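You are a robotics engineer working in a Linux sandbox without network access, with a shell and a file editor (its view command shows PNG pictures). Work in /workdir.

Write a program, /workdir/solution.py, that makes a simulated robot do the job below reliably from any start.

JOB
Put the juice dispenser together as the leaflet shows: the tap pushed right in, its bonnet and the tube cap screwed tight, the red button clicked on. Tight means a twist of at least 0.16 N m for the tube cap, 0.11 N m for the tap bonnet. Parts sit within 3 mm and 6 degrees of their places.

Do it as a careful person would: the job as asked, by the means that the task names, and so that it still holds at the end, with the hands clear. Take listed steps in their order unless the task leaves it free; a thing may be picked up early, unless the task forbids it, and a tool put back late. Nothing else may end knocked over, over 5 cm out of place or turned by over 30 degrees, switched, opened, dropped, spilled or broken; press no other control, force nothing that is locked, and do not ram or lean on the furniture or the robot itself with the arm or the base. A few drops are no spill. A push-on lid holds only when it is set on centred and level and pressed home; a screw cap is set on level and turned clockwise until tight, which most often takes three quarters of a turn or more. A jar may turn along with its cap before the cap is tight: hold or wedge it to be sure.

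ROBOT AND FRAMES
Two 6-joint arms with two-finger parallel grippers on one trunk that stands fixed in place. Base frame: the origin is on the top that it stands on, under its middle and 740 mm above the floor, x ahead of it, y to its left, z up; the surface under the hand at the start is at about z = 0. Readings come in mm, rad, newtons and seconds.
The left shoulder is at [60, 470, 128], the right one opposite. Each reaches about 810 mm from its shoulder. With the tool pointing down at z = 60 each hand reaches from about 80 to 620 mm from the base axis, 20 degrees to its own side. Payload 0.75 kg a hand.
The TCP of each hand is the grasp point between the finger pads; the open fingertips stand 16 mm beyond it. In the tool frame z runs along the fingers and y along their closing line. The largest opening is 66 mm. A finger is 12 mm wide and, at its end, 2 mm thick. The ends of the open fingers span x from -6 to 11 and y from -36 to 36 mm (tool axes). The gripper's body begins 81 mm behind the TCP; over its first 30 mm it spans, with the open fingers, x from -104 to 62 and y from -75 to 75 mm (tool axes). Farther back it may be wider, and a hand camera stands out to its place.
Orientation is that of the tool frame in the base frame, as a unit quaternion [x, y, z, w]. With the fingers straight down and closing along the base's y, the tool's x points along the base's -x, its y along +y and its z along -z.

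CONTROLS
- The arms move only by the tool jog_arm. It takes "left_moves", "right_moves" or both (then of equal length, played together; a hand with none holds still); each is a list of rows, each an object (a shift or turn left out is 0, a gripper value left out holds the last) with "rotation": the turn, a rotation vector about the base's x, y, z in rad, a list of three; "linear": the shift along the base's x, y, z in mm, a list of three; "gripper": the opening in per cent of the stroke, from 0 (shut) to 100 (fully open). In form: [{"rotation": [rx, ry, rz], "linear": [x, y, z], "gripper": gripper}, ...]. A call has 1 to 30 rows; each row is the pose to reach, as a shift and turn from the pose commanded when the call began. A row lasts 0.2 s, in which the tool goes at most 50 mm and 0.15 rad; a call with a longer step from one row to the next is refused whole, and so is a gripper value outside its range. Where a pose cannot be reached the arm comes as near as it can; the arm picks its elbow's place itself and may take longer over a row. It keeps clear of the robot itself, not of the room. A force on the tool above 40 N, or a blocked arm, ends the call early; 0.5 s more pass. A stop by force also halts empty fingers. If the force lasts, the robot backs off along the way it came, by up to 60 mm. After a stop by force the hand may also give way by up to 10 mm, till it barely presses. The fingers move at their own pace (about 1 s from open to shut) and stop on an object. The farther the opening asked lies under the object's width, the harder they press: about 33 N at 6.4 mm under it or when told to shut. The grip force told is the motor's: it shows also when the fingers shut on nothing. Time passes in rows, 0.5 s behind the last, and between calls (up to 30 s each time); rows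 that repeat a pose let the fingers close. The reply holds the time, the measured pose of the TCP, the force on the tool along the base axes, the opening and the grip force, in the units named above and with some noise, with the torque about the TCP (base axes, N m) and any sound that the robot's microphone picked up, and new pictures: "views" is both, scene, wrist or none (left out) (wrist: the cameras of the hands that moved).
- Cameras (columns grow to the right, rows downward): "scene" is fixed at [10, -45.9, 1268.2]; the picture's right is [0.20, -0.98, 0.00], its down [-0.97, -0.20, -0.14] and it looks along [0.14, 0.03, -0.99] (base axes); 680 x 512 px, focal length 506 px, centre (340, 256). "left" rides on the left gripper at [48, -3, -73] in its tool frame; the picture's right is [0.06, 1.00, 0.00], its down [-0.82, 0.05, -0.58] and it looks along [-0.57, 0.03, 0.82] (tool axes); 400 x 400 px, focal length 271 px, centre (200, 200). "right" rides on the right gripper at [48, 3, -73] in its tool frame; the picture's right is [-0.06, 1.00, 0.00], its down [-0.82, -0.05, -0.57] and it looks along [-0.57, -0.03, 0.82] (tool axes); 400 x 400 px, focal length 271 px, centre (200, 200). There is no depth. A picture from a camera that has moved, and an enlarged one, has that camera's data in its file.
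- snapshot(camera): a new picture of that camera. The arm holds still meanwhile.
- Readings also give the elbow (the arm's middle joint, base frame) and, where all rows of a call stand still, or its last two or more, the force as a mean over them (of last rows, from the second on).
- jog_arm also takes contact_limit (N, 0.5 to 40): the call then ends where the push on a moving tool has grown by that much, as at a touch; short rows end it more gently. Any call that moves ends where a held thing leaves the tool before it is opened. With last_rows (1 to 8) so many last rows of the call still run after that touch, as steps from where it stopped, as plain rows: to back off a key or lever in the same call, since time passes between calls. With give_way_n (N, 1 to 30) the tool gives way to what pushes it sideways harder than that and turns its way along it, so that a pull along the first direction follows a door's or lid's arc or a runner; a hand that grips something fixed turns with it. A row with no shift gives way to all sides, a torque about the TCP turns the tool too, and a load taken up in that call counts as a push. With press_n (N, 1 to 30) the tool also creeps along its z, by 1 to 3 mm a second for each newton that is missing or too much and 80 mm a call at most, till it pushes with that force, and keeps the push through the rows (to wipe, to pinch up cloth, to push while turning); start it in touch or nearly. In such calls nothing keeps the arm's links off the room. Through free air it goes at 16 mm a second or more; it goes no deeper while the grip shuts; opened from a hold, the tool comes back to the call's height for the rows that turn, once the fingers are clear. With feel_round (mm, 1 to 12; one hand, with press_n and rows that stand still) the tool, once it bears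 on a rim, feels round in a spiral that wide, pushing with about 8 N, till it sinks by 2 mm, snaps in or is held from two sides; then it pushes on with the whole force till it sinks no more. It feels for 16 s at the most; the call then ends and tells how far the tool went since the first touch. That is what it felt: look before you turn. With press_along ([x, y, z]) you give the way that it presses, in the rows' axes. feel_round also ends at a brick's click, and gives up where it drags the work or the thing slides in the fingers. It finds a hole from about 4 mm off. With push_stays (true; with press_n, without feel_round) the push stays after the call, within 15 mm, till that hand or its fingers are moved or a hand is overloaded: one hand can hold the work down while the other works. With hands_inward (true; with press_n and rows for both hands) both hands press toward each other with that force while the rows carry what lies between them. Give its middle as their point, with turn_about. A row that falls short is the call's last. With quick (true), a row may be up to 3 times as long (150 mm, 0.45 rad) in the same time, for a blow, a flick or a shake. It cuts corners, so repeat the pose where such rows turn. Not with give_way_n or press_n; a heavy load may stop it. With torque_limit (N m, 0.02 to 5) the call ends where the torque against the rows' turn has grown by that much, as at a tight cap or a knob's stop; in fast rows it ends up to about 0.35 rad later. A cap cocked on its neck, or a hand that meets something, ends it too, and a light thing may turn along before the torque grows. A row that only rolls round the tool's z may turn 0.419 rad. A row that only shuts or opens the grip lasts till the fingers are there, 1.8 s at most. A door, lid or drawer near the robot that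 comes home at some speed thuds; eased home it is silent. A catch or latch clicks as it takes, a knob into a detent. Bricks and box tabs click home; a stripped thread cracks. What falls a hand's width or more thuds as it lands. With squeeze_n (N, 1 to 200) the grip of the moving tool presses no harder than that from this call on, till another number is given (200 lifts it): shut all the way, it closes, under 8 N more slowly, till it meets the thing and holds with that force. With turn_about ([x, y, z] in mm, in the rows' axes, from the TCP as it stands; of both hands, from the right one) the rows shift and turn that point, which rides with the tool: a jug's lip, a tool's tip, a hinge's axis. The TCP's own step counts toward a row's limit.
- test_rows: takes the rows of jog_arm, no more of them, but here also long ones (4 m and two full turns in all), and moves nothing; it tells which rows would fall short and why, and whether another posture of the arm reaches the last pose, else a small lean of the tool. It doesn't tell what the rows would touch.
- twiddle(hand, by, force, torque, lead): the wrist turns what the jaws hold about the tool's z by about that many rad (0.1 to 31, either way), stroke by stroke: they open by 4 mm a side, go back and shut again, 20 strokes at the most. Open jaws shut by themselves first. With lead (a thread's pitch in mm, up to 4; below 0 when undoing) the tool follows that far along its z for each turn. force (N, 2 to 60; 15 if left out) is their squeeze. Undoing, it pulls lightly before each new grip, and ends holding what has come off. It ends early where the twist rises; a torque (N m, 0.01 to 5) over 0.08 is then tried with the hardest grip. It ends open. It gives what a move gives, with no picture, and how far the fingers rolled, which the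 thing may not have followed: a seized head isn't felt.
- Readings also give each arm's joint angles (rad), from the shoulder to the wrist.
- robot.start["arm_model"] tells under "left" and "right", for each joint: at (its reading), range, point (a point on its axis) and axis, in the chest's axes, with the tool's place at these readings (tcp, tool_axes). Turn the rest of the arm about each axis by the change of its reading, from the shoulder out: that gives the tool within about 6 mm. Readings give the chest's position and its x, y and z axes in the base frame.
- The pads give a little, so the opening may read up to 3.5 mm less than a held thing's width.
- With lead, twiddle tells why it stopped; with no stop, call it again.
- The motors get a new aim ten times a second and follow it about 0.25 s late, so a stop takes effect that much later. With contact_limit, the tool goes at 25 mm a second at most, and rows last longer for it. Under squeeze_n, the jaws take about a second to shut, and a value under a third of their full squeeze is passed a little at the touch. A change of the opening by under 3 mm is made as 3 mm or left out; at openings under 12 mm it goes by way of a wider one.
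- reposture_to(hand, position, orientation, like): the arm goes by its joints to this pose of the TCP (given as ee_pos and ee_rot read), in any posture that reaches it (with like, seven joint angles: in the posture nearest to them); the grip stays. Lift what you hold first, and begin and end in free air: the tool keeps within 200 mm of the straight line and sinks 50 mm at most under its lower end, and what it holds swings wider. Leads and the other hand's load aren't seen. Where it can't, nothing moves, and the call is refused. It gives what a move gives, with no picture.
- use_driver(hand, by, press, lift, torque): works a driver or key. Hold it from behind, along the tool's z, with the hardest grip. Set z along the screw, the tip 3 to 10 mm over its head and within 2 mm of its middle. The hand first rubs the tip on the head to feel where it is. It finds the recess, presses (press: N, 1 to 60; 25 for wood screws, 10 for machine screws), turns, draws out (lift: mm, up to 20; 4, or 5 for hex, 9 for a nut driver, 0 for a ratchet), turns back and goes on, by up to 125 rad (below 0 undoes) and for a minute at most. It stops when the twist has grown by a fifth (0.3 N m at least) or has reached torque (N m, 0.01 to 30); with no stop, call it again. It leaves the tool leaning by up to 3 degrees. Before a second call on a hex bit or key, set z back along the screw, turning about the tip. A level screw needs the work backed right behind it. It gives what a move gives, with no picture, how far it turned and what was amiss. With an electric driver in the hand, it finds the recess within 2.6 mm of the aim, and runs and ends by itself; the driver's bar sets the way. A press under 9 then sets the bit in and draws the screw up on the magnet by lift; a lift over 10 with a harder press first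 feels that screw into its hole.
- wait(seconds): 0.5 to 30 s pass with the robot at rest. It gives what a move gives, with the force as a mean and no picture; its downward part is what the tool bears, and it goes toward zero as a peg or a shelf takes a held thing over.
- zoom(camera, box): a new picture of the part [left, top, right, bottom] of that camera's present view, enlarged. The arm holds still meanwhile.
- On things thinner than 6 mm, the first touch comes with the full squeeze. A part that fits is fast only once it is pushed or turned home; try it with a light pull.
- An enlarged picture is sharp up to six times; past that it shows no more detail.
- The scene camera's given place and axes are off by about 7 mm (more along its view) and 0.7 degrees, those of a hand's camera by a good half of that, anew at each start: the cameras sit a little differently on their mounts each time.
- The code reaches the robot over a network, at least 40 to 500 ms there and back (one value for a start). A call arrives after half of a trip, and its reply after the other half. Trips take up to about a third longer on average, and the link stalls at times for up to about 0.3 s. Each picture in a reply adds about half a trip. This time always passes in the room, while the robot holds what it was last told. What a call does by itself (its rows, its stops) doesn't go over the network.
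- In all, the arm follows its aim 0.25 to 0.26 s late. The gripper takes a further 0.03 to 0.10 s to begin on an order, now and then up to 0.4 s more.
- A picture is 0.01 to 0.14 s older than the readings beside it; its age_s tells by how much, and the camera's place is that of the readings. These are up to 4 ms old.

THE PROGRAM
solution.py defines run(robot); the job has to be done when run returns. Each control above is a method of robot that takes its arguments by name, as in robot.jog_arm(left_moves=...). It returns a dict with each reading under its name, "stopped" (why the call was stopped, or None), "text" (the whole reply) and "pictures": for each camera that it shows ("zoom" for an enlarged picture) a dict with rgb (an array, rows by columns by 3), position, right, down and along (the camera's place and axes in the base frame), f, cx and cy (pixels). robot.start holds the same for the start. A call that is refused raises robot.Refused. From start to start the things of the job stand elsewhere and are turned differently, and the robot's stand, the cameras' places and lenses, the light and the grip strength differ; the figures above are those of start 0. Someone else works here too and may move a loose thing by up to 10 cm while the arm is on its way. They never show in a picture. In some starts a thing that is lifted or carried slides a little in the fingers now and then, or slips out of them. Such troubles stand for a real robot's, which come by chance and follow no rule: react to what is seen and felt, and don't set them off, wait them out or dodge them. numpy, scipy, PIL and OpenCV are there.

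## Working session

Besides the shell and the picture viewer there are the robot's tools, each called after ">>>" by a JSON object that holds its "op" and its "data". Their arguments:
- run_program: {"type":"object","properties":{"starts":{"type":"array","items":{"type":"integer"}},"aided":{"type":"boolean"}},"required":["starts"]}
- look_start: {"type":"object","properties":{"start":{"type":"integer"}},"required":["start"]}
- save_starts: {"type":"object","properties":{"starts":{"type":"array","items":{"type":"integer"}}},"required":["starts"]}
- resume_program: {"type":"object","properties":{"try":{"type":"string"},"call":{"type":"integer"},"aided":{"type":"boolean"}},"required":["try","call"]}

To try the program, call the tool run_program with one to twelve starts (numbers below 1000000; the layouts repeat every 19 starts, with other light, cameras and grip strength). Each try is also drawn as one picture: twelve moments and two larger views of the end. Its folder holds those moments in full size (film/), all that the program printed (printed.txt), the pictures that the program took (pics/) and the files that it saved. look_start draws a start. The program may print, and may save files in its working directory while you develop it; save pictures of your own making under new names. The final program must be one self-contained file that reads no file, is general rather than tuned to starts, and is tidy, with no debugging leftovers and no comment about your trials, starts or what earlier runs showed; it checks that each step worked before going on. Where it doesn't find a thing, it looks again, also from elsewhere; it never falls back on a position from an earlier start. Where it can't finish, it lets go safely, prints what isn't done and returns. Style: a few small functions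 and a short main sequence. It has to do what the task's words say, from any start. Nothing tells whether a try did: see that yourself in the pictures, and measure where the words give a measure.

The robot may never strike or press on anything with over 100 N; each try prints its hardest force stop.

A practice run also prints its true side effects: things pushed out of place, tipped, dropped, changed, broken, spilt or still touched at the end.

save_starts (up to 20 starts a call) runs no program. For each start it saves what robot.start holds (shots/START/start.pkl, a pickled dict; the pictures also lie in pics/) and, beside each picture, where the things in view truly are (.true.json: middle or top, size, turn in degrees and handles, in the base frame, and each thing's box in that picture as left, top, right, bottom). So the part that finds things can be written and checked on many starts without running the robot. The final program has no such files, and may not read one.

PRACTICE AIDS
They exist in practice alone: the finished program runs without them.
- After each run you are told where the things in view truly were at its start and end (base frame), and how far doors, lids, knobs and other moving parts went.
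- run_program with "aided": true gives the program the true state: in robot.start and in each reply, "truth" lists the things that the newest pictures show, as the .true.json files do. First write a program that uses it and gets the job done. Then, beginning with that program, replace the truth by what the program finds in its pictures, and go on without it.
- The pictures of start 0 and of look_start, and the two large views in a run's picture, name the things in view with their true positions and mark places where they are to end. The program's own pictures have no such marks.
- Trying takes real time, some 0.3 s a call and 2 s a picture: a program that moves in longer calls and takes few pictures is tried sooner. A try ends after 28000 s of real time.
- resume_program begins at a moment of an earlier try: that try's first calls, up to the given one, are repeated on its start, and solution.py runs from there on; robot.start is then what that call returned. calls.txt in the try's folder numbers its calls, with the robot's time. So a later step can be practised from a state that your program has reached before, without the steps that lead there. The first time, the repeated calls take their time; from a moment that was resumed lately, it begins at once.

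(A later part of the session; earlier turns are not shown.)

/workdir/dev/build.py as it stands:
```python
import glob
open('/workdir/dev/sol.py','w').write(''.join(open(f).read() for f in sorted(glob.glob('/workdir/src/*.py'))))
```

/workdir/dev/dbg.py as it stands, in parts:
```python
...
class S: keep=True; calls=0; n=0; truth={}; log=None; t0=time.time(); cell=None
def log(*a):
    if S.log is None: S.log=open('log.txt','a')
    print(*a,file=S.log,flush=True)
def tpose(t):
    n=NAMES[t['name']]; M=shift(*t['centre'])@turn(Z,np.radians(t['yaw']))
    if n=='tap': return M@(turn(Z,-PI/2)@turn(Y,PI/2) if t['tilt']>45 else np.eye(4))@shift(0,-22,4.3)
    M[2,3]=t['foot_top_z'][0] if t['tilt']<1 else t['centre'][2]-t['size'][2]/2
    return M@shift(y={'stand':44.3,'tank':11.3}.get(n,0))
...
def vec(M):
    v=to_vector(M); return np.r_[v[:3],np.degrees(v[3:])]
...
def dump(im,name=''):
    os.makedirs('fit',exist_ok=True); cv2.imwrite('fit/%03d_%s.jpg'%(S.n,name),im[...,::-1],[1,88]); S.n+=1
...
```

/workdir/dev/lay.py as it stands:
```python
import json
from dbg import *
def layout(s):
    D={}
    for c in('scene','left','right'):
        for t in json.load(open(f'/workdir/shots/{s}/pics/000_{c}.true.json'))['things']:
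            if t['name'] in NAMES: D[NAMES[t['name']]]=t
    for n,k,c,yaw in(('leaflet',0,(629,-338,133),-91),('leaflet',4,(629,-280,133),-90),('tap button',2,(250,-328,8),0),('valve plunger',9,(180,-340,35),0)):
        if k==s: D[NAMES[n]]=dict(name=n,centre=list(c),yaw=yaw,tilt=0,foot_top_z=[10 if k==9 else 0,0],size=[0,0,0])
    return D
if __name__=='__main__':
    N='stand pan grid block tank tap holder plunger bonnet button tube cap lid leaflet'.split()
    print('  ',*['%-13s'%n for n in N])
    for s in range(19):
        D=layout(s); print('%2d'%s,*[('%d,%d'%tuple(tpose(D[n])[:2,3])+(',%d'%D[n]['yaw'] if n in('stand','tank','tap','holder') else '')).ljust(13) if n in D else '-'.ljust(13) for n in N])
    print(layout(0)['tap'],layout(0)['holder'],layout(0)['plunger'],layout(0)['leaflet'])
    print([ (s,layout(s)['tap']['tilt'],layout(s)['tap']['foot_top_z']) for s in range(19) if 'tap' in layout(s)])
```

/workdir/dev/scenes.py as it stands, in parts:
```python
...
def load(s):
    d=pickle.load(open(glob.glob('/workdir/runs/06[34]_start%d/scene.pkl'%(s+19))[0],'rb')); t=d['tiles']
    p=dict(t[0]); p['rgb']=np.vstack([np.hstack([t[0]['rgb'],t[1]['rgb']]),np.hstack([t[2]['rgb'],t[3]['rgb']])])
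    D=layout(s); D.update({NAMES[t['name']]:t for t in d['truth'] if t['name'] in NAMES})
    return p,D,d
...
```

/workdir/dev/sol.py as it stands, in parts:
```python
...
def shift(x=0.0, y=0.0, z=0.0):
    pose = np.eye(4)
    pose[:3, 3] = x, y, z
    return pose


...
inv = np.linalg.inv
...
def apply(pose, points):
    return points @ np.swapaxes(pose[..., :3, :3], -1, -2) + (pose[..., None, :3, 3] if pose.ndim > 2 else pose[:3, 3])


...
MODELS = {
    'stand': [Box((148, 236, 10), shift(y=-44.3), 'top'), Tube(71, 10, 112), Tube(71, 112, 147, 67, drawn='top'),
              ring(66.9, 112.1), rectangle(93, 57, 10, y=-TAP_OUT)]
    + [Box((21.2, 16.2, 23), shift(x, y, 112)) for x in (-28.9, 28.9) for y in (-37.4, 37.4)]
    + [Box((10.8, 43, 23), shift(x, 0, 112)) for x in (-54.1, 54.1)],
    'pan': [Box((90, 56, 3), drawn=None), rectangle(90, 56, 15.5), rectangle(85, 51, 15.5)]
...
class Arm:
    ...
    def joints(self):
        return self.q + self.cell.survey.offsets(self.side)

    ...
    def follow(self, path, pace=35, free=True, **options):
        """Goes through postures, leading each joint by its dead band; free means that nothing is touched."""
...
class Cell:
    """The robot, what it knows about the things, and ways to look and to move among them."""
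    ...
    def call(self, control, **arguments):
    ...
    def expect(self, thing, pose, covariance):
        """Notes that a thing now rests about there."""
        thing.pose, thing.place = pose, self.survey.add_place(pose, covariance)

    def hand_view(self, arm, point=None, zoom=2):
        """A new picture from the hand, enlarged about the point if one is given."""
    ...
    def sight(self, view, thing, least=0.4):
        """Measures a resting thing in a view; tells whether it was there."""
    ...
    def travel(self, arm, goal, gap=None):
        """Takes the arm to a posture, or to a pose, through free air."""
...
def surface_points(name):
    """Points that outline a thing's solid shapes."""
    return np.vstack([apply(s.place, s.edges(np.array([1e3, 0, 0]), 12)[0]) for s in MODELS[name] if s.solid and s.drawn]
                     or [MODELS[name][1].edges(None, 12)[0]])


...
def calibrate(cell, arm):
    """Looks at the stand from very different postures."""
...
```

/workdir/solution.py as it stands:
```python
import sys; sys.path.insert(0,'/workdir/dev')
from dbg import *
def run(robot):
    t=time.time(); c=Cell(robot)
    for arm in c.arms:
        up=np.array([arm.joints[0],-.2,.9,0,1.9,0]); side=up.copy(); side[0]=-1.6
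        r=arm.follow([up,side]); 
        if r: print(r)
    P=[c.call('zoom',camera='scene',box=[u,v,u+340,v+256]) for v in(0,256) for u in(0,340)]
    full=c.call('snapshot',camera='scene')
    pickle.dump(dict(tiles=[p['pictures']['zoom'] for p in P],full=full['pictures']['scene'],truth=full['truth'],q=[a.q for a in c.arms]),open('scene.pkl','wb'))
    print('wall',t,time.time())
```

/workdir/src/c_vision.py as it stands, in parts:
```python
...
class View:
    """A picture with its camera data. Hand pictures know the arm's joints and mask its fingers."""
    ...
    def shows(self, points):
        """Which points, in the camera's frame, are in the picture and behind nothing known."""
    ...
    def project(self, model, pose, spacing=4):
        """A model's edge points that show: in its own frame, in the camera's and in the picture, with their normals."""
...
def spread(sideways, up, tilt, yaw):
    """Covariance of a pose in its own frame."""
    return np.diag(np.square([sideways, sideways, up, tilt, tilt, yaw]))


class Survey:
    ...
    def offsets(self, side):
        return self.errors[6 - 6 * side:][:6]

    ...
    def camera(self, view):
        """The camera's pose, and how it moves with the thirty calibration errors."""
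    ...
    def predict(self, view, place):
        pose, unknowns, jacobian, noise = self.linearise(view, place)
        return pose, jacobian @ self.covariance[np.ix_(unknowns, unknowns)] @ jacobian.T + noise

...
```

View /workdir/pics/a.png

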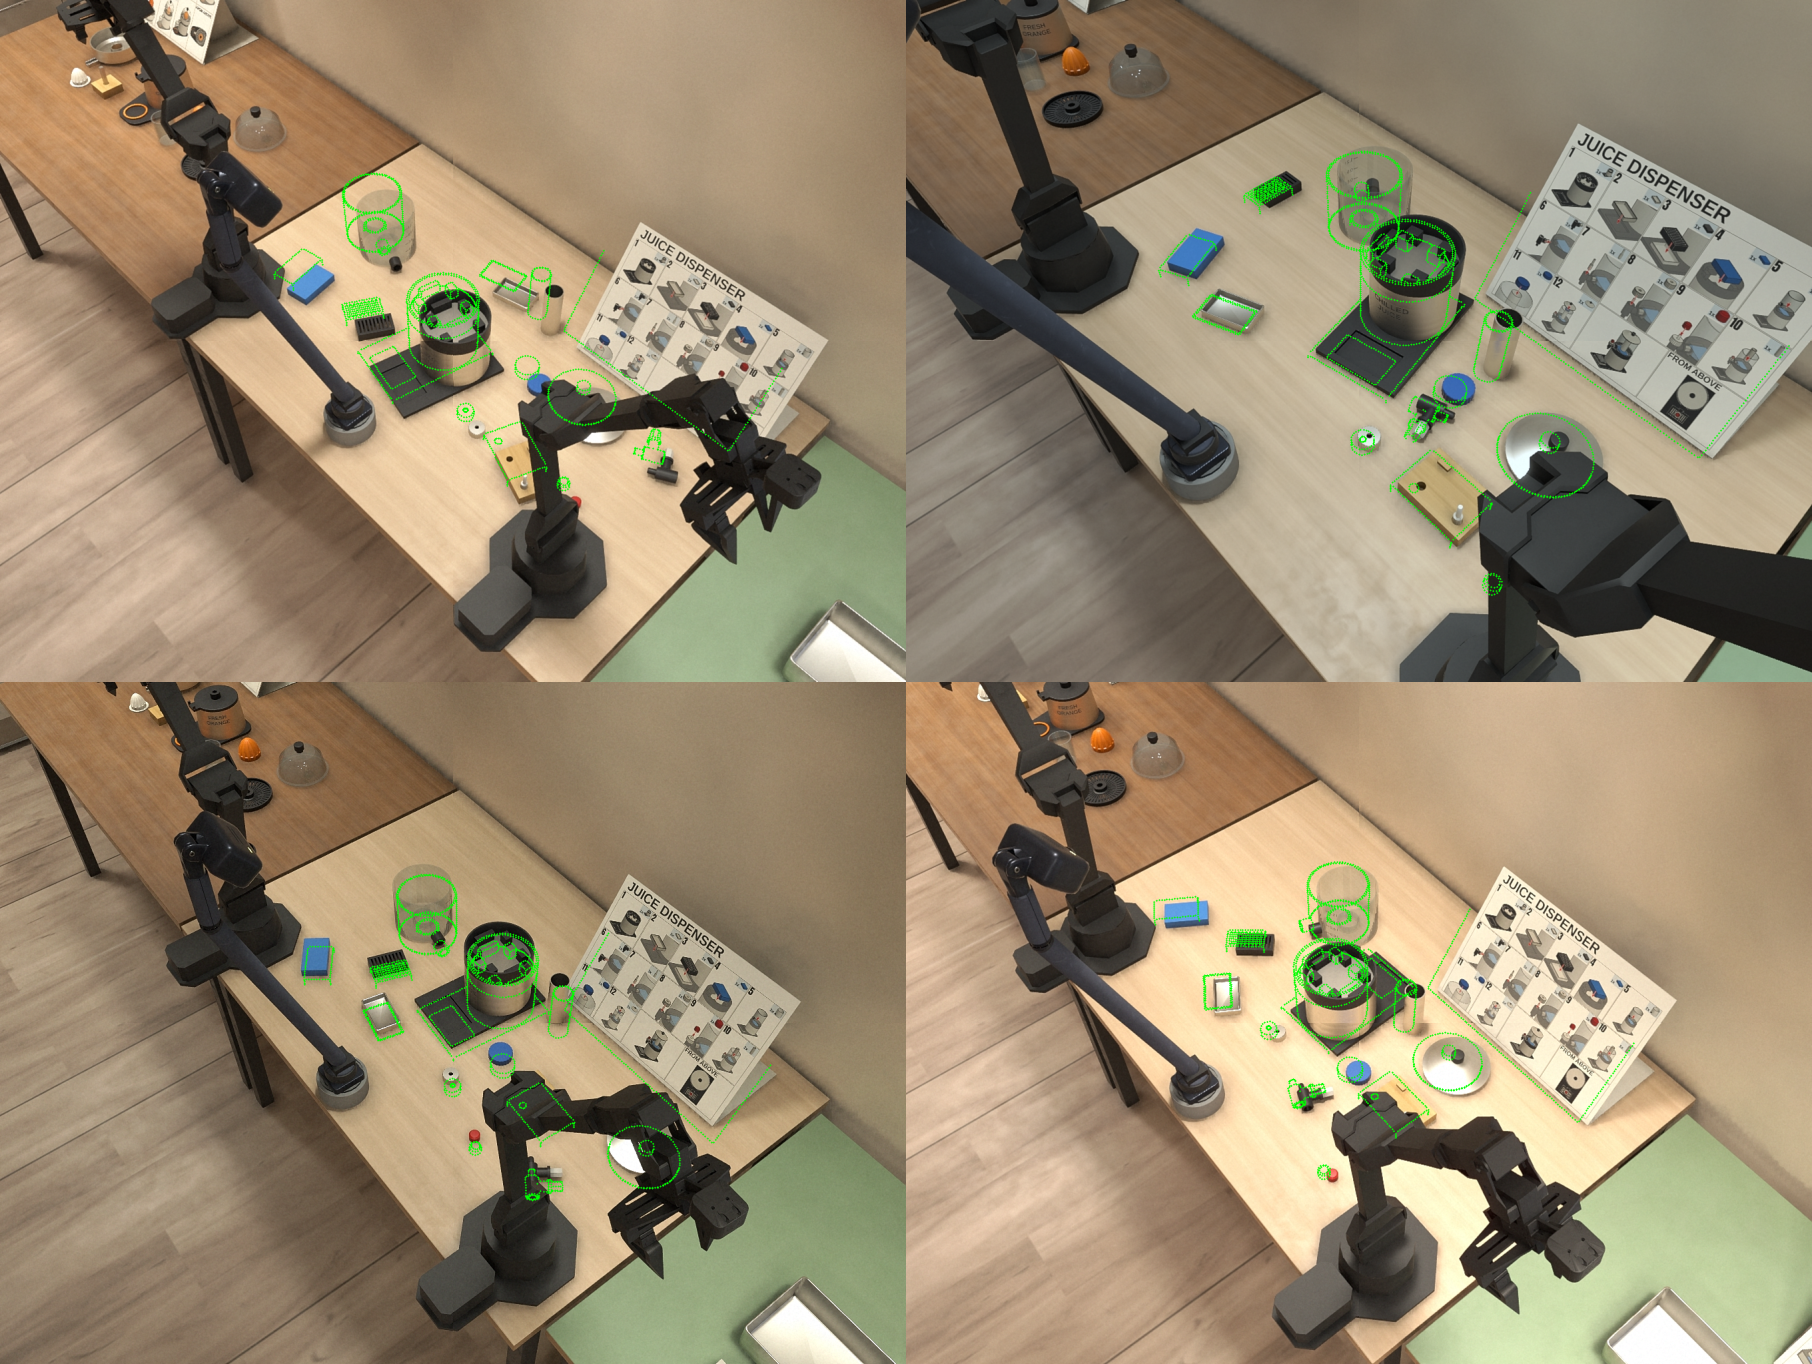

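```bash
cd /workdir; ls runs | head -12; for r in $(ls -d runs/00[1-9]*); do if grep -q -i "drag\|ring" $r/solution.py; then echo "== $r"; cat $r/solution.py | cut -c1-260; cut -c1-220 $r/printed.txt | head -40; fi; done 2>&1 | head -120
```

```text
001_start0
003_start14
004_start14
005_start14
006_start14
007_start14
008_start14
009_start14
009_start3
009_start33
010_start16
011_start16
== runs/006_start14
import sys; sys.path.insert(0,'/workdir/dev')
from lib0 import *
def run(robot):
    b=Bot(robot); h='right'
    def st():
        r=b.call('snapshot',camera='scene'); print([t for t in r['truth'] if 'stand' in t['name']])
    b.joint('left',down([300,380,300]))
    S=T(rz(np.radians(-85)),[269,-43,0])
    # pinch the ring wall on the right side (local +x is base -y)
    G=S@T(rz(np.pi/2)@ry(np.pi),[69,44,147+4])
    if ik(h,G) is None: print('no')
    U=G.copy(); U[2,3]+=60
    b.joint(h,tocmd(h,U),grip=35,still=2); b.show(h)
    b.pic(h)
    b.line(h,tocmd(h,G@T(None,[0,0,-2])),step=10,still=3); b.show(h); b.pic(h)
    b.rows(h,[b.cmd[h]],grip=0); b.show(h,'shut'); b.pic(h)
    for i in range(7):
        r=b.line(h,T(None,[-10,0,0])@b.cmd[h],step=5,still=2); b.show(h,'drag'); print(r.get('right_mean force'))
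    st()
    for i in range(5):
        r=b.line(h,T(None,[0,0,6])@b.cmd[h],step=5,still=2); b.show(h,'lift'); print(r.get('right_mean force'))
    st()
    b.line(h,T(None,[0,0,-30])@b.cmd[h],step=3,still=2); b.show(h,'down')
    b.rows(h,[b.cmd[h]],grip=35); b.show(h,'open')
    b.line(h,T(None,[0,0,60])@b.cmd[h],step=20,still=2); b.show(h,'up')
    st()
    b.save()
 right pos [ 320.4 -113.3  210. ] err [-2.13 -2.49 -1.81] [-0.63  0.26  0.07] F [-4.4, -6.1, -2.8] M [-0.06, 0.15, 0.06] gap 23.4 0.1
 right pos [ 322.1 -110.5  156.8] err [-0.42  0.1   3.  ] [ 0.07 -0.31 -0.  ] F [0.5, 0.3, 3.0] M [-0.13, 0.17, -0.01] gap 23.4 0.0
shut right pos [ 321.6 -107.8  156.6] err [-0.92  2.8   2.8 ] [ 0.69 -0.64 -1.02] F [1.7, 5.2, 7.1] M [-0.04, -0.08, -0.29] gap 5.5 33.4
drag right pos [ 321.6 -108.1  156.6] err [9.08 2.5  2.8 ] [ 1.44 -1.09 -2.24] F [11.0, 14.7, 7.6] M [-0.04, 0.15, -0.36] gap 5.5 33.2
[11.6, 14.1, 8.48]
drag right pos [ 317.5 -111.7  156.2] err [14.98 -1.1   2.4 ] [ 1.5  -1.56 -3.27] F [14.2, 14.6, 7.0] M [0.06, 0.01, -0.33] gap 5.1 33.4
[14.33, 15.43, 7.03]
drag right pos [ 313.6 -114.6  155.9] err [21.08 -4.    2.1 ] [ 1.31 -1.82 -4.07] F [16.7, 14.5, 8.0] M [-0.01, 0.13, -0.41] gap 5.1 33.3
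[16.29, 13.9, 6.98]
drag right pos [ 308.4 -118.4  156. ] err [25.88 -7.8   2.2 ] [ 0.86 -1.86 -4.54] F [18.0, 11.7, 6.5] M [0.03, 0.07, -0.42] gap 5.1 33.3
[17.25, 11.82, 5.79]
drag right pos [ 303.3 -121.7  155.5] err [ 30.78 -11.1    1.7 ] [ 0.79 -2.12 -5.45] F [18.8, 11.4, 6.4] M [0.01, 0.1, -0.46] gap 5.5 33.1
[17.8, 10.41, 6.23]
drag right pos [ 296.5 -124.6  155.4] err [ 33.98 -14.     1.6 ] [ 0.46 -2.15 -6.03] F [17.6, 7.0, 6.1] M [0.06, 0.05, -0.38] gap 5.5 33.8
[17.45, 7.39, 6.03]
drag right pos [ 291.4 -126.4  155.7] err [ 38.88 -15.8    1.9 ] [ 0.26 -2.41 -6.61] F [18.8, 5.4, 7.4] M [0.07, 0.06, -0.43] gap 5.5 32.8
[18.59, 5.72, 6.99]
[{'name': 'dispenser stand', 'centre': [245.0, -59.0, 74.0], 'size': [148.0, 236.0, 147.0], 'yaw': -89.0, 'tilt': 0, 'foot_top_z': [0.0, 147.0]}]
lift right pos [ 277.8 -125.   155.7] err [ 25.28 -14.4   -4.1 ] [-0.98 -1.42 -5.4 ] F [9.6, -1.9, -2.3] M [0.32, -0.25, -0.3] gap 6.6 33.3
[10.08, -1.27, -1.68]
lift right pos [ 275.  -126.2  155.8] err [ 22.48 -15.6  -10.  ] [-1.58 -0.99 -5.32] F [6.1, -5.8, -8.4] M [0.37, -0.32, -0.34] gap 6.6 32.8
[6.53, -5.02, -8.02]
lift right pos [ 270.3 -124.3  159.3] err [ 17.78 -13.7  -12.5 ] [-1.85 -0.54 -4.76] F [3.4, -5.3, -11.2] M [0.23, -0.31, -0.34] gap 7.0 33.3
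[4.63, -5.17, -10.7]
lift right pos [ 267.  -122.8  162.7] err [ 14.48 -12.2  -15.1 ] [-1.99 -0.31 -4.54] F [4.3, -3.6, -12.8] M [0.13, -0.34, -0.33] gap 7.0 33.1
[3.81, -4.33, -12.91]
lift right pos [ 262.7 -120.3  168.4] err [ 10.18  -9.7  -15.4 ] [-2.14  0.04 -4.09] F [2.5, -4.4, -15.8] M [0.02, -0.3, -0.42] gap 7.4 33.2
[1.79, -4.13, -15.74]
[{'name': 'dispenser stand', 'centre': [222.0, -57.0, 79.0], 'size': [148.0, 236.0, 147.0], 'yaw': -95.0, 'tilt': 5, 'foot_top_z': [-1.0, 159.0]}]
down right pos [ 268.2 -126.1  157.3] err [ 15.68 -15.5    3.5 ] [-1.38 -0.85 -4.51] F [2.2, -11.6, 11.6] M [-0.09, 0.25, -0.43] gap 6.2 33.1
open right pos [ 258.4 -117.3  155.9] err [ 5.88 -6.7   2.1 ] [-0.8  -0.61 -1.06] F [0.5, -6.1, 2.0] M [0.0, -0.02, -0.03] gap 24.2 3.3
up right pos [ 255.  -111.9  204.3] err [ 2.48 -1.3  -9.5 ] [-1.1   0.07 -0.28] F [0.0, -1.2, -3.2] M [0.16, -0.14, 0.01] gap 23.4 0.0
[{'name': 'dispenser stand', 'centre': [225.0, -59.0, 74.0], 'size': [148.0, 236.0, 147.0], 'yaw': -91.0, 'tilt': 0, 'foot_top_z': [0.0, 147.0]}]
grep: runs/007_start14/solution.py: No such file or directory
== runs/008_start14
import sys; sys.path.insert(0,'/workdir/dev')
from lib0 import *
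def run(robot):
    b=Bot(robot); h='right'
    def st():
        r=b.call('snapshot',camera='scene'); print([t for t in r['truth'] if 'stand' in t['name']])
    b.joint('left',down([300,380,300]))
    S=T(rz(np.radians(-85)),[269,-43,0])
    G=S@T(rz(np.pi/2)@ry(np.pi),[69,44,147+4])
    U=G.copy(); U[2,3]+=60
    b.joint(h,tocmd(h,U),grip=35,still=2); b.show(h)
    b.line(h,tocmd(h,G@T(None,[0,0,-2])),step=10,still=3); b.show(h)
    b.rows(h,[b.cmd[h]],grip=0); b.show(h,'shut')
    for i in range(6):
        r=b.line(h,T(None,[20,5,0])@b.cmd[h],step=5,still=2); b.show(h,'drag'); print(r.get('right_mean force'))
    st()
    b.line(h,T(None,[-20,0,0])@b.cmd[h],step=5,still=2)
    b.rows(h,[b.cmd[h]],grip=35); b.show(h,'open')
    b.line(h,T(None,[0,0,60])@b.cmd[h],step=20,still=2); b.show(h,'up')
    st()
    b.save()
 right pos [ 320.6 -113.9  210.2] err [-1.93 -3.09 -1.61] [-0.29  0.28  0.19] F [-4.3, -6.0, -2.6] M [-0.1, 0.18, 0.06] gap 23.4 0.1
 right pos [ 322.8 -111.4  156.7] err [ 0.28 -0.8   2.9 ] [ 0.19 -0.3  -0.12] F [0.6, 1.2, 2.9] M [-0.13, 0.13, -0.02] gap 23.4 0.1
shut right pos [ 321.9 -107.6  156.4] err [-0.62  3.    2.6 ] [ 0.94 -0.75 -1.23] F [1.9, 3.2, 5.1] M [0.17, -0.13, -0.26] gap 5.5 32.5
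drag right pos [ 334.6 -108.3  154.9] err [-7.92 -2.7   1.1 ] [-0.93  0.69  0.86] F [-11.8, -15.0, 3.9] M [0.12, 0.05, 0.06] gap 5.5 33.3
[-12.83, -15.66, 3.6]
drag right pos [ 356.1 -106.7  154.7] err [-6.42 -6.1   0.9 ] [-1.31  0.58  2.12] F [-12.6, -18.4, 4.3] M [0.09, 0.07, 0.38] gap 5.9 33.1
[-13.09, -17.8, 4.33]
drag right pos [ 375.9 -100.6  154.5] err [-6.62 -5.    0.7 ] [-1.21  0.71  2.58] F [-14.0, -17.7, 4.9] M [0.04, 0.15, 0.46] gap 7.0 32.8
[-14.51, -17.65, 4.39]
drag right pos [399.1 -98.8 154.7] err [-3.42 -8.2   0.9 ] [-1.32  0.59  2.57] F [-14.1, -18.8, 3.5] M [0.13, 0.02, 0.57] gap 9.0 33.2
[-13.73, -18.52, 3.83]
drag right pos [420.5 -94.2 154.9] err [-2.02 -8.6   1.1 ] [-1.45  0.7   2.91] F [-13.6, -20.9, 3.9] M [-0.02, 0.19, 0.67] gap 10.9 33.0
[-14.84, -19.48, 3.3]
drag right pos [437.8 -87.3 156.3] err [-4.72 -6.7   2.5 ] [-1.36  0.84  3.49] F [-17.2, -21.6, 5.8] M [-0.23, 0.31, 0.69] gap 12.5 33.1
[-16.87, -20.77, 5.04]
[{'name': 'dispenser stand', 'centre': [353.0, -68.0, 77.0], 'size': [148.0, 236.0, 147.0], 'yaw': -49.0, 'tilt': 2, 'foot_top_z': [0.0, 154.0]}]
open right pos [431.5 -88.5 151.5] err [ 8.98 -7.9  -2.3 ] [-0.46 -0.59 -0.94] F [3.9, 1.5, 7.1] M [0.07, 0.06, 0.08] gap 23.0 0.5
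up right pos [421.5 -81.  210.9] err [-1.02 -0.4  -2.9 ] [-0.17 -0.09 -0.02] F [-8.3, -9.7, -5.1] M [0.13, -0.16, -0.04] gap 22.6 0.0
[{'name': 'dispenser stand', 'centre': [352.0, -70.0, 74.0], 'size': [148.0, 236.0, 147.0], 'yaw': -49.0, 'tilt': 0, 'foot_top_z': [0.0, 147.0]}]
```

```bash
cd /workdir; cat > solution.py <<'E'
import sys; sys.path.insert(0,'/workdir/dev')
from dbg import *
import dbg
from lay import layout
REST=np.array([0,-.2,.9,0,1.9,0])
def run(robot):
    S.keep=False; c=Cell(robot); T=c.things; D=layout(int(os.getcwd().split('start')[-1])%19)
    for arm in c.arms: arm.follow([np.r_[arm.joints[0],REST[1:]],REST])
    scene=View(c.call('snapshot',camera='scene')['pictures']['scene']); views=[]
    for arm in c.arms:
        for q1,far in((.2,1),(.8,1),(1.35,1),(1.35,0),(.8,0),(.2,0)):
            r=arm.follow([np.array([q1,-.2,.9,0,2.05,0] if far else [q1,-.45,1.49,0,2.08,0])]); views.append(c.hand_view(arm))
            if r: print(r)
        arm.follow([REST])
    for n in('stand','leaflet'):
        M=shift(15,-15)@tpose(D[n]); c.expect(T[n],M,spread(25,.3,.003,.06))
    T['tank'].pose=tpose(D['tank']); T['tube'].pose=tpose(D['tube'])
    for v in views:
        if v.shows(apply(c.survey.predict(v,T['stand'].place)[0],surface_points('stand'))).mean()>.5: log(c.sight(v,T['stand']))
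    n=len(c.survey.sightings)
    for arm in c.arms: calibrate(c,arm); c.travel(arm,REST)
    c.robot=c.reply=None
    for v in [scene]+views+[s[0] for s in c.survey.sightings]: v.maps=None
    pickle.dump((c,scene,views,n),open('survey.pkl','wb'))
E
cd dev; python3 build.py
```

```text
(no output)
```

>>> {"op": "run_program", "data": {"starts": [38,40,42,47,50,53,54,55], "aided": true}}

```text
start 38: the program ran to its end; ended at 144 s after 58 calls; force stops 0; side effects: none; picture: runs/065_start38/film.png
truly, at the start (base frame, mm): dispenser stand middle [343.0, -10.0, 74.0], turned 88.0 degrees; drip pan middle [176.0, 210.0, 8.0], turned 147.0 degrees; drip grid middle [243.0, 354.0, 11.0], turned 5.0 degrees; cooling block middle [270.0, 510.0, 11.0], turned -48.0 degrees; juice tank middle [421.0, 207.0, 60.0], turned -122.0 degrees; valve plunger middle [185.0, -282.0, 35.0], turned -72.0 degrees; ice tube middle [451.0, -146.0, 60.0], turned 159.0 degrees; tank lid middle [442.0, -293.0, 24.0], turned -85.0 degrees; tap bonnet middle [121.0, 9.0, 8.0], turned -121.0 degrees; tap button middle [350.0, -421.0, 8.0], turned 14.0 degrees; tube cap middle [308.0, -145.0, 8.0], turned -84.0 degrees; tap holder middle [194.0, -242.0, 14.0], turned -72.0 degrees
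truly, at the end (base frame, mm): dispenser stand middle [343.0, -10.0, 74.0], turned 88.0 degrees; drip pan middle [176.0, 210.0, 8.0], turned 147.0 degrees; drip grid middle [243.0, 354.0, 11.0], turned 5.0 degrees; cooling block middle [270.0, 510.0, 11.0], turned -48.0 degrees; juice tank middle [421.0, 207.0, 60.0], turned -122.0 degrees; tap body middle [290.0, -359.0, 12.0], turned 2.0 degrees; valve plunger middle [185.0, -282.0, 35.0], turned -72.0 degrees; ice tube middle [451.0, -146.0, 60.0], turned 159.0 degrees; tank lid middle [442.0, -293.0, 24.0], turned -85.0 degrees; tap bonnet middle [121.0, 9.0, 8.0], turned -121.0 degrees; tap button middle [350.0, -421.0, 8.0], turned 14.0 degrees; tube cap middle [308.0, -145.0, 8.0], turned -84.0 degrees

start 40: the program ran to its end; ended at 116 s after 58 calls; force stops 0; side effects: none; picture: runs/065_start40/film.png
truly, at the start (base frame, mm): dispenser stand middle [373.0, 45.0, 74.0], turned 95.0 degrees; drip pan middle [213.0, 259.0, 8.0], turned -30.0 degrees; drip grid middle [426.0, 452.0, 11.0], turned 128.0 degrees; cooling block middle [275.0, 420.0, 11.0], turned 26.0 degrees; juice tank middle [425.0, 251.0, 60.0], turned 43.0 degrees; tap body middle [75.0, -295.0, 12.0], turned -84.0 degrees; valve plunger middle [179.0, -186.0, 35.0], turned -94.0 degrees; ice tube middle [469.0, -141.0, 60.0], turned 11.0 degrees; tank lid middle [392.0, -323.0, 24.0], turned -11.0 degrees; tap bonnet middle [309.0, -100.0, 8.0], turned 16.0 degrees; tap button middle [250.0, -328.0, 8.0], turned -68.0 degrees; tube cap middle [397.0, -89.0, 8.0], turned 92.0 degrees; tap holder middle [202.0, -152.0, 14.0], turned -94.0 degrees; leaflet middle [618.0, -216.0, 133.0], turned -88.0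 degrees
truly, at the end (base frame, mm): dispenser stand middle [373.0, 45.0, 74.0], turned 95.0 degrees; drip pan middle [213.0, 259.0, 8.0], turned -30.0 degrees; drip grid middle [426.0, 452.0, 11.0], turned 128.0 degrees; cooling block middle [275.0, 420.0, 11.0], turned 26.0 degrees; juice tank middle [425.0, 251.0, 60.0], turned 43.0 degrees; tap body middle [75.0, -295.0, 12.0], turned -84.0 degrees; valve plunger middle [179.0, -186.0, 35.0], turned -94.0 degrees; ice tube middle [469.0, -141.0, 60.0], turned 11.0 degrees; tank lid middle [392.0, -323.0, 24.0], turned -11.0 degrees; tap bonnet middle [309.0, -100.0, 8.0], turned 16.0 degrees; tap button middle [250.0, -328.0, 8.0], turned -68.0 degrees; tube cap middle [397.0, -89.0, 8.0], turned 92.0 degrees

start 42: the program ran to its end; ended at 138 s after 58 calls; force stops 0; side effects: none; picture: runs/065_start42/film.png
truly, at the start (base frame, mm): dispenser stand middle [368.0, -1.0, 74.0], turned -88.0 degrees; drip pan middle [385.0, 203.0, 8.0], turned 166.0 degrees; drip grid middle [227.0, 157.0, 11.0], turned 66.0 degrees; cooling block middle [277.0, 345.0, 11.0], turned -179.0 degrees; juice tank middle [602.0, 241.0, 60.0], turned 60.0 degrees; valve plunger middle [221.0, -271.0, 35.0], turned -77.0 degrees; ice tube middle [456.0, -172.0, 60.0], turned -8.0 degrees; tank lid middle [398.0, -418.0, 24.0], turned 69.0 degrees; tap bonnet middle [331.0, -133.0, 8.0], turned 47.0 degrees; tap button middle [165.0, -341.0, 8.0], turned 96.0 degrees; tube cap middle [338.0, -248.0, 8.0], turned 111.0 degrees; tap holder middle [234.0, -232.0, 14.0], turned -77.0 degrees; leaflet middle [629.0, -280.0, 133.0], turned -90.0 degrees
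truly, at the end (base frame, mm): dispenser stand middle [368.0, -1.0, 74.0], turned -88.0 degrees; drip pan middle [385.0, 203.0, 8.0], turned 166.0 degrees; drip grid middle [227.0, 157.0, 11.0], turned 66.0 degrees; cooling block middle [277.0, 345.0, 11.0], turned -179.0 degrees; juice tank middle [602.0, 241.0, 60.0], turned 60.0 degrees; tap body middle [175.0, -40.0, 12.0], turned -152.0 degrees; valve plunger middle [221.0, -271.0, 35.0], turned -77.0 degrees; ice tube middle [456.0, -172.0, 60.0], turned -8.0 degrees; tank lid middle [398.0, -418.0, 24.0], turned 69.0 degrees; tap bonnet middle [331.0, -133.0, 8.0], turned 47.0 degrees; tap button middle [165.0, -341.0, 8.0], turned 96.0 degrees; tube cap middle [338.0, -248.0, 8.0], turned 111.0 degrees

start 47: the program ran to its end; ended at 111 s after 59 calls; force stops 0; side effects: none; picture: runs/065_start47/film.png
truly, at the start (base frame, mm): dispenser stand middle [295.0, -62.0, 74.0], turned -89.0 degrees; drip pan middle [46.0, 238.0, 8.0], turned 130.0 degrees; drip grid middle [105.0, 54.0, 11.0], turned 44.0 degrees; cooling block middle [336.0, 100.0, 11.0], turned -166.0 degrees; juice tank middle [494.0, 173.0, 60.0], turned 16.0 degrees; tap body middle [194.0, -188.0, 12.0], turned -42.0 degrees; valve plunger middle [180.0, -340.0, 35.0], turned -98.0 degrees; ice tube middle [378.0, -204.0, 60.0], turned -68.0 degrees; tank lid middle [362.0, -339.0, 24.0], turned -29.0 degrees; tap bonnet middle [67.0, -216.0, 8.0], turned -176.0 degrees; tap button middle [63.0, -315.0, 8.0], turned -7.0 degrees; tube cap middle [303.0, -183.0, 8.0], turned -98.0 degrees; tap holder middle [205.0, -308.0, 14.0], turned -98.0 degrees; leaflet middle [579.0, -330.0, 133.0], turned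 -90.0 degrees
truly, at the end (base frame, mm): dispenser stand middle [295.0, -62.0, 74.0], turned -89.0 degrees; drip pan middle [46.0, 238.0, 8.0], turned 130.0 degrees; drip grid middle [105.0, 54.0, 11.0], turned 44.0 degrees; cooling block middle [336.0, 100.0, 11.0], turned -166.0 degrees; juice tank middle [494.0, 173.0, 60.0], turned 16.0 degrees; tap body middle [194.0, -188.0, 12.0], turned -42.0 degrees; valve plunger middle [180.0, -340.0, 35.0], turned -98.0 degrees; ice tube middle [378.0, -204.0, 60.0], turned -68.0 degrees; tank lid middle [362.0, -339.0, 24.0], turned -29.0 degrees; tap bonnet middle [67.0, -216.0, 8.0], turned -176.0 degrees; tap button middle [63.0, -315.0, 8.0], turned -7.0 degrees; tube cap middle [303.0, -183.0, 8.0], turned -98.0 degrees

start 50: the program ran to its end; ended at 120 s after 60 calls; force stops 0; side effects: none; picture: runs/065_start50/film.png
truly, at the start (base frame, mm): dispenser stand middle [345.0, 93.0, 74.0], turned 88.0 degrees; drip pan middle [250.0, 311.0, 8.0], turned 145.0 degrees; drip grid middle [282.0, 479.0, 11.0], turned -171.0 degrees; cooling block middle [142.0, 191.0, 11.0], turned -78.0 degrees; juice tank middle [438.0, 293.0, 60.0], turned 2.0 degrees; tap body middle [416.0, -157.0, 12.0], turned 154.0 degrees; valve plunger middle [171.0, -230.0, 35.0], turned -117.0 degrees; ice tube middle [426.0, -77.0, 60.0], turned -87.0 degrees; tank lid middle [374.0, -318.0, 24.0], turned 75.0 degrees; tap bonnet middle [110.0, 40.0, 8.0], turned -8.0 degrees; tap button middle [362.0, -451.0, 8.0], turned 167.0 degrees; tube cap middle [188.0, -55.0, 8.0], turned -123.0 degrees; tap holder middle [206.0, -208.0, 14.0], turned -117.0 degrees; leaflet middle [577.0, -213.0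, 133.0], turned -91.0 degrees
truly, at the end (base frame, mm): dispenser stand middle [345.0, 93.0, 74.0], turned 88.0 degrees; drip pan middle [250.0, 311.0, 8.0], turned 145.0 degrees; drip grid middle [282.0, 479.0, 11.0], turned -171.0 degrees; cooling block middle [142.0, 191.0, 11.0], turned -78.0 degrees; juice tank middle [438.0, 293.0, 60.0], turned 2.0 degrees; tap body middle [416.0, -157.0, 12.0], turned 154.0 degrees; valve plunger middle [171.0, -230.0, 35.0], turned -117.0 degrees; ice tube middle [426.0, -77.0, 60.0], turned -87.0 degrees; tank lid middle [374.0, -318.0, 24.0], turned 75.0 degrees; tap bonnet middle [110.0, 40.0, 8.0], turned -8.0 degrees; tap button middle [362.0, -451.0, 8.0], turned 167.0 degrees; tube cap middle [188.0, -55.0, 8.0], turned -123.0 degrees

start 53: the program ran to its end; ended at 123 s after 57 calls; force stops 0; side effects: none; picture: runs/065_start53/film.png
truly, at the start (base frame, mm): dispenser stand middle [306.0, 50.0, 74.0], turned -90.0 degrees; drip pan middle [266.0, 395.0, 8.0], turned -150.0 degrees; drip grid middle [411.0, 517.0, 11.0], turned 132.0 degrees; cooling block middle [4.0, 175.0, 11.0], turned -100.0 degrees; juice tank middle [473.0, 233.0, 60.0], turned -109.0 degrees; tap body middle [124.0, -95.0, 12.0], turned 170.0 degrees; valve plunger middle [204.0, -280.0, 35.0], turned -89.0 degrees; ice tube middle [349.0, -135.0, 60.0], turned 125.0 degrees; tank lid middle [353.0, -270.0, 24.0], turned -87.0 degrees; tap bonnet middle [118.0, -8.0, 8.0], turned 118.0 degrees; tap button middle [12.0, -243.0, 8.0], turned 55.0 degrees; tube cap middle [220.0, -87.0, 8.0], turned -173.0 degrees; tap holder middle [225.0, -245.0, 14.0], turned -89.0 degrees; leaflet middle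 [550.0, -274.0, 133.0], turned -90.0 degrees
truly, at the end (base frame, mm): dispenser stand middle [306.0, 50.0, 74.0], turned -90.0 degrees; drip pan middle [266.0, 395.0, 8.0], turned -150.0 degrees; drip grid middle [411.0, 517.0, 11.0], turned 132.0 degrees; cooling block middle [4.0, 175.0, 11.0], turned -100.0 degrees; juice tank middle [473.0, 233.0, 60.0], turned -109.0 degrees; tap body middle [124.0, -95.0, 12.0], turned 170.0 degrees; valve plunger middle [204.0, -280.0, 35.0], turned -89.0 degrees; ice tube middle [349.0, -135.0, 60.0], turned 125.0 degrees; tank lid middle [353.0, -270.0, 24.0], turned -87.0 degrees; tap bonnet middle [118.0, -8.0, 8.0], turned 118.0 degrees; tap button middle [12.0, -243.0, 8.0], turned 55.0 degrees; tube cap middle [220.0, -87.0, 8.0], turned -173.0 degrees

start 54: the program ran to its end; ended at 113 s after 59 calls; force stops 0; side effects: none; picture: runs/065_start54/film.png
truly, at the start (base frame, mm): dispenser stand middle [215.0, -19.0, 74.0], turned -103.0 degrees; drip pan middle [481.0, 12.0, 8.0], turned -77.0 degrees; drip grid middle [195.0, 153.0, 11.0], turned 150.0 degrees; cooling block middle [174.0, 347.0, 11.0], turned -171.0 degrees; juice tank middle [376.0, 314.0, 60.0], turned -27.0 degrees; tap body middle [366.0, -488.0, 12.0], turned 29.0 degrees; valve plunger middle [135.0, -342.0, 35.0], turned -112.0 degrees; ice tube middle [467.0, -104.0, 60.0], turned -118.0 degrees; tank lid middle [360.0, -320.0, 24.0], turned -101.0 degrees; tap bonnet middle [168.0, -184.0, 8.0], turned 80.0 degrees; tap button middle [185.0, -425.0, 8.0], turned -87.0 degrees; tube cap middle [336.0, -194.0, 8.0], turned -1.0 degrees; tap holder middle [167.0, -317.0, 14.0], turned -112.0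 degrees; leaflet middle [564.0, -388.0, 133.0], turned -90.0 degrees
truly, at the end (base frame, mm): dispenser stand middle [215.0, -19.0, 74.0], turned -103.0 degrees; drip pan middle [481.0, 12.0, 8.0], turned -77.0 degrees; drip grid middle [195.0, 153.0, 11.0], turned 150.0 degrees; cooling block middle [174.0, 347.0, 11.0], turned -171.0 degrees; juice tank middle [376.0, 314.0, 60.0], turned -27.0 degrees; tap body middle [366.0, -488.0, 12.0], turned 29.0 degrees; valve plunger middle [135.0, -342.0, 35.0], turned -112.0 degrees; ice tube middle [467.0, -104.0, 60.0], turned -118.0 degrees; tank lid middle [360.0, -320.0, 24.0], turned -101.0 degrees; tap bonnet middle [168.0, -184.0, 8.0], turned 80.0 degrees; tap button middle [185.0, -425.0, 8.0], turned -87.0 degrees; tube cap middle [336.0, -194.0, 8.0], turned -1.0 degrees

start 55: the program ran to its end; ended at 107 s after 57 calls; force stops 0; side effects: none; picture: runs/065_start55/film.png
truly, at the start (base frame, mm): dispenser stand middle [510.0, 62.0, 74.0], turned -88.0 degrees; drip pan middle [200.0, 231.0, 8.0], turned 42.0 degrees; drip grid middle [155.0, 16.0, 11.0], turned 84.0 degrees; cooling block middle [251.0, 441.0, 11.0], turned -33.0 degrees; juice tank middle [421.0, 279.0, 60.0], turned 141.0 degrees; tap body middle [297.0, 44.0, 12.0], turned -90.0 degrees; valve plunger middle [214.0, -275.0, 35.0], turned -96.0 degrees; ice tube middle [442.0, -169.0, 60.0], turned 143.0 degrees; tank lid middle [368.0, -388.0, 24.0], turned -3.0 degrees; tap bonnet middle [176.0, -137.0, 8.0], turned 158.0 degrees; tap button middle [95.0, -332.0, 8.0], turned -142.0 degrees; tube cap middle [332.0, -40.0, 8.0], turned -117.0 degrees; tap holder middle [238.0, -242.0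, 14.0], turned -96.0 degrees; leaflet middle [629.0, -280.0, 133.0], turned -90.0 degrees
truly, at the end (base frame, mm): dispenser stand middle [510.0, 62.0, 74.0], turned -88.0 degrees; drip pan middle [200.0, 231.0, 8.0], turned 42.0 degrees; drip grid middle [155.0, 16.0, 11.0], turned 84.0 degrees; cooling block middle [251.0, 441.0, 11.0], turned -33.0 degrees; juice tank middle [421.0, 279.0, 60.0], turned 141.0 degrees; tap body middle [297.0, 44.0, 12.0], turned -90.0 degrees; valve plunger middle [214.0, -275.0, 35.0], turned -96.0 degrees; ice tube middle [442.0, -169.0, 60.0], turned 143.0 degrees; tank lid middle [368.0, -388.0, 24.0], turned -3.0 degrees; tap bonnet middle [176.0, -137.0, 8.0], turned 158.0 degrees; tap button middle [95.0, -332.0, 8.0], turned -142.0 degrees; tube cap middle [332.0, -40.0, 8.0], turned -117.0 degrees
```

```bash
cd /workdir/dev; cat > t11.py <<'E'
import sys,glob
from dbg import *
from lay import layout
for s in (38,40,42,47,50,53,54,55):
    c,scene,views,n=pickle.load(open(f'/workdir/runs/065_start{s}/survey.pkl','rb')); D=layout(s%19)
    print(s,n,len(c.survey.sightings),[round(f.score,2) for _,_,f in c.survey.sightings],'stand err',vec(inv(tpose(D['stand']))@c.survey.places[0]))
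    print('   ',np.degrees(c.survey.offsets(1)),np.degrees(c.survey.offsets(-1)))
    if s==int(sys.argv[1]):
        ims=[]
        for v in views:
            im=v.rgb.copy(); into=inv(c.survey.camera(v)[0]); v.blockers=[]
            for n in D:
                for u in v.project(MODELS[n],into@tpose(D[n]))[2].astype(int): im[u[1],u[0]]=(0,255,0)
            ims.append(im)
        cv2.imwrite('/workdir/pics/a.png',np.vstack([np.hstack(ims[i:i+4]) for i in(0,4,8)])[...,::-1])
E
python3 t11.py 53
```

```text
38 8 20 [0.64, 0.64, 0.66, 0.64, 0.74, 0.74, 0.75, 0.7, 0.67, 0.7, 0.78, 0.77, 0.74, 0.71, 0.78, 0.75, 0.77, 0.77, 0.78, 0.71] stand err [ 0.1  4.1 -0.1  0.3  0.  -1. ]
    [ 0.6  0.2 -0.  -0.4 -0.  -1.3] [-0.8  0.3  0.1  1.5  2.4 -1.6]
40 8 20 [0.76, 0.73, 0.69, 0.74, 0.6, 0.57, 0.59, 0.54, 0.74, 0.82, 0.8, 0.79, 0.74, 0.78, 0.66, 0.73, 0.75, 0.59, 0.71, 0.73] stand err [ 1.6 -2.2 -0.3  0.2 -0.1  0.5]
    [ 1.4  0.7 -0.6 -3.9 -0.6 -3.9] [ 0.8  0.7 -0.3 -1.9 -0.9 -1.8]
42 6 18 [0.65, 0.63, 0.62, 0.71, 0.67, 0.69, 0.68, 0.8, 0.75, 0.69, 0.69, 0.72, 0.76, 0.79, 0.74, 0.79, 0.69, 0.78] stand err [ 0.5  1.2  0.   0.2  0.  -0.1]
    [-0.8  0.  -0.1  2.3  0.3 -1.3] [-0.1 -0.1  0.1  0.4 -0.5  0. ]
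47 8 20 [0.58, 0.59, 0.58, 0.62, 0.68, 0.69, 0.58, 0.65, 0.63, 0.61, 0.55, 0.69, 0.64, 0.65, 0.71, 0.76, 0.75, 0.79, 0.76, 0.66] stand err [ 0.3  5.2  0.1  0.4 -0.   0.4]
    [-0.4 -0.2 -0.2  1.  -0.7 -0.3] [-0.6 -0.2  0.   1.1 -1.   2.9]
50 7 19 [0.65, 0.62, 0.57, 0.59, 0.57, 0.6, 0.58, 0.63, 0.76, 0.69, 0.61, 0.71, 0.7, 0.59, 0.74, 0.58, 0.62, 0.64, 0.56] stand err [-0.2  2.8 -0.   0.1  0.1  0.5]
    [ 1.   0.1  0.  -2.1  0.  -2.9] [ 0.1  0.2 -0.6 -0.2  1.   0.4]
53 7 19 [0.8, 0.77, 0.78, 0.69, 0.67, 0.66, 0.67, 0.83, 0.78, 0.81, 0.74, 0.76, 0.78, 0.71, 0.76, 0.77, 0.66, 0.75, 0.76] stand err [ 4.5 -3.1  0.   0.  -0.  -0. ]
    [-2.5  0.5 -1.   6.9  2.4  0.3] [ 0.9  0.4 -0.3 -3.3  1.1 -1.2]
54 7 19 [0.82, 0.77, 0.75, 0.73, 0.74, 0.73, 0.73, 0.79, 0.79, 0.81, 0.81, 0.78, 0.8, 0.72, 0.83, 0.78, 0.79, 0.78, 0.85] stand err [ 2.8  3.3 -0.   0.3  0.2 -0.4]
    [-0.4 -0.1 -0.4  2.6 -1.3 -2.3] [ 0.2  0.1  0.  -2.  -0.1  0.8]
55 6 18 [0.64, 0.65, 0.66, 0.65, 0.59, 0.65, 0.73, 0.77, 0.79, 0.7, 0.72, 0.77, 0.7, 0.71, 0.81, 0.72, 0.77, 0.78] stand err [ 1.2 -5.3  0.1  0.2  0.   0.5]
    [-1.   0.2 -0.5  2.7  2.7 -1.9] [-0.4 -0.4  0.7  1.4  0.8 -0.4]
```

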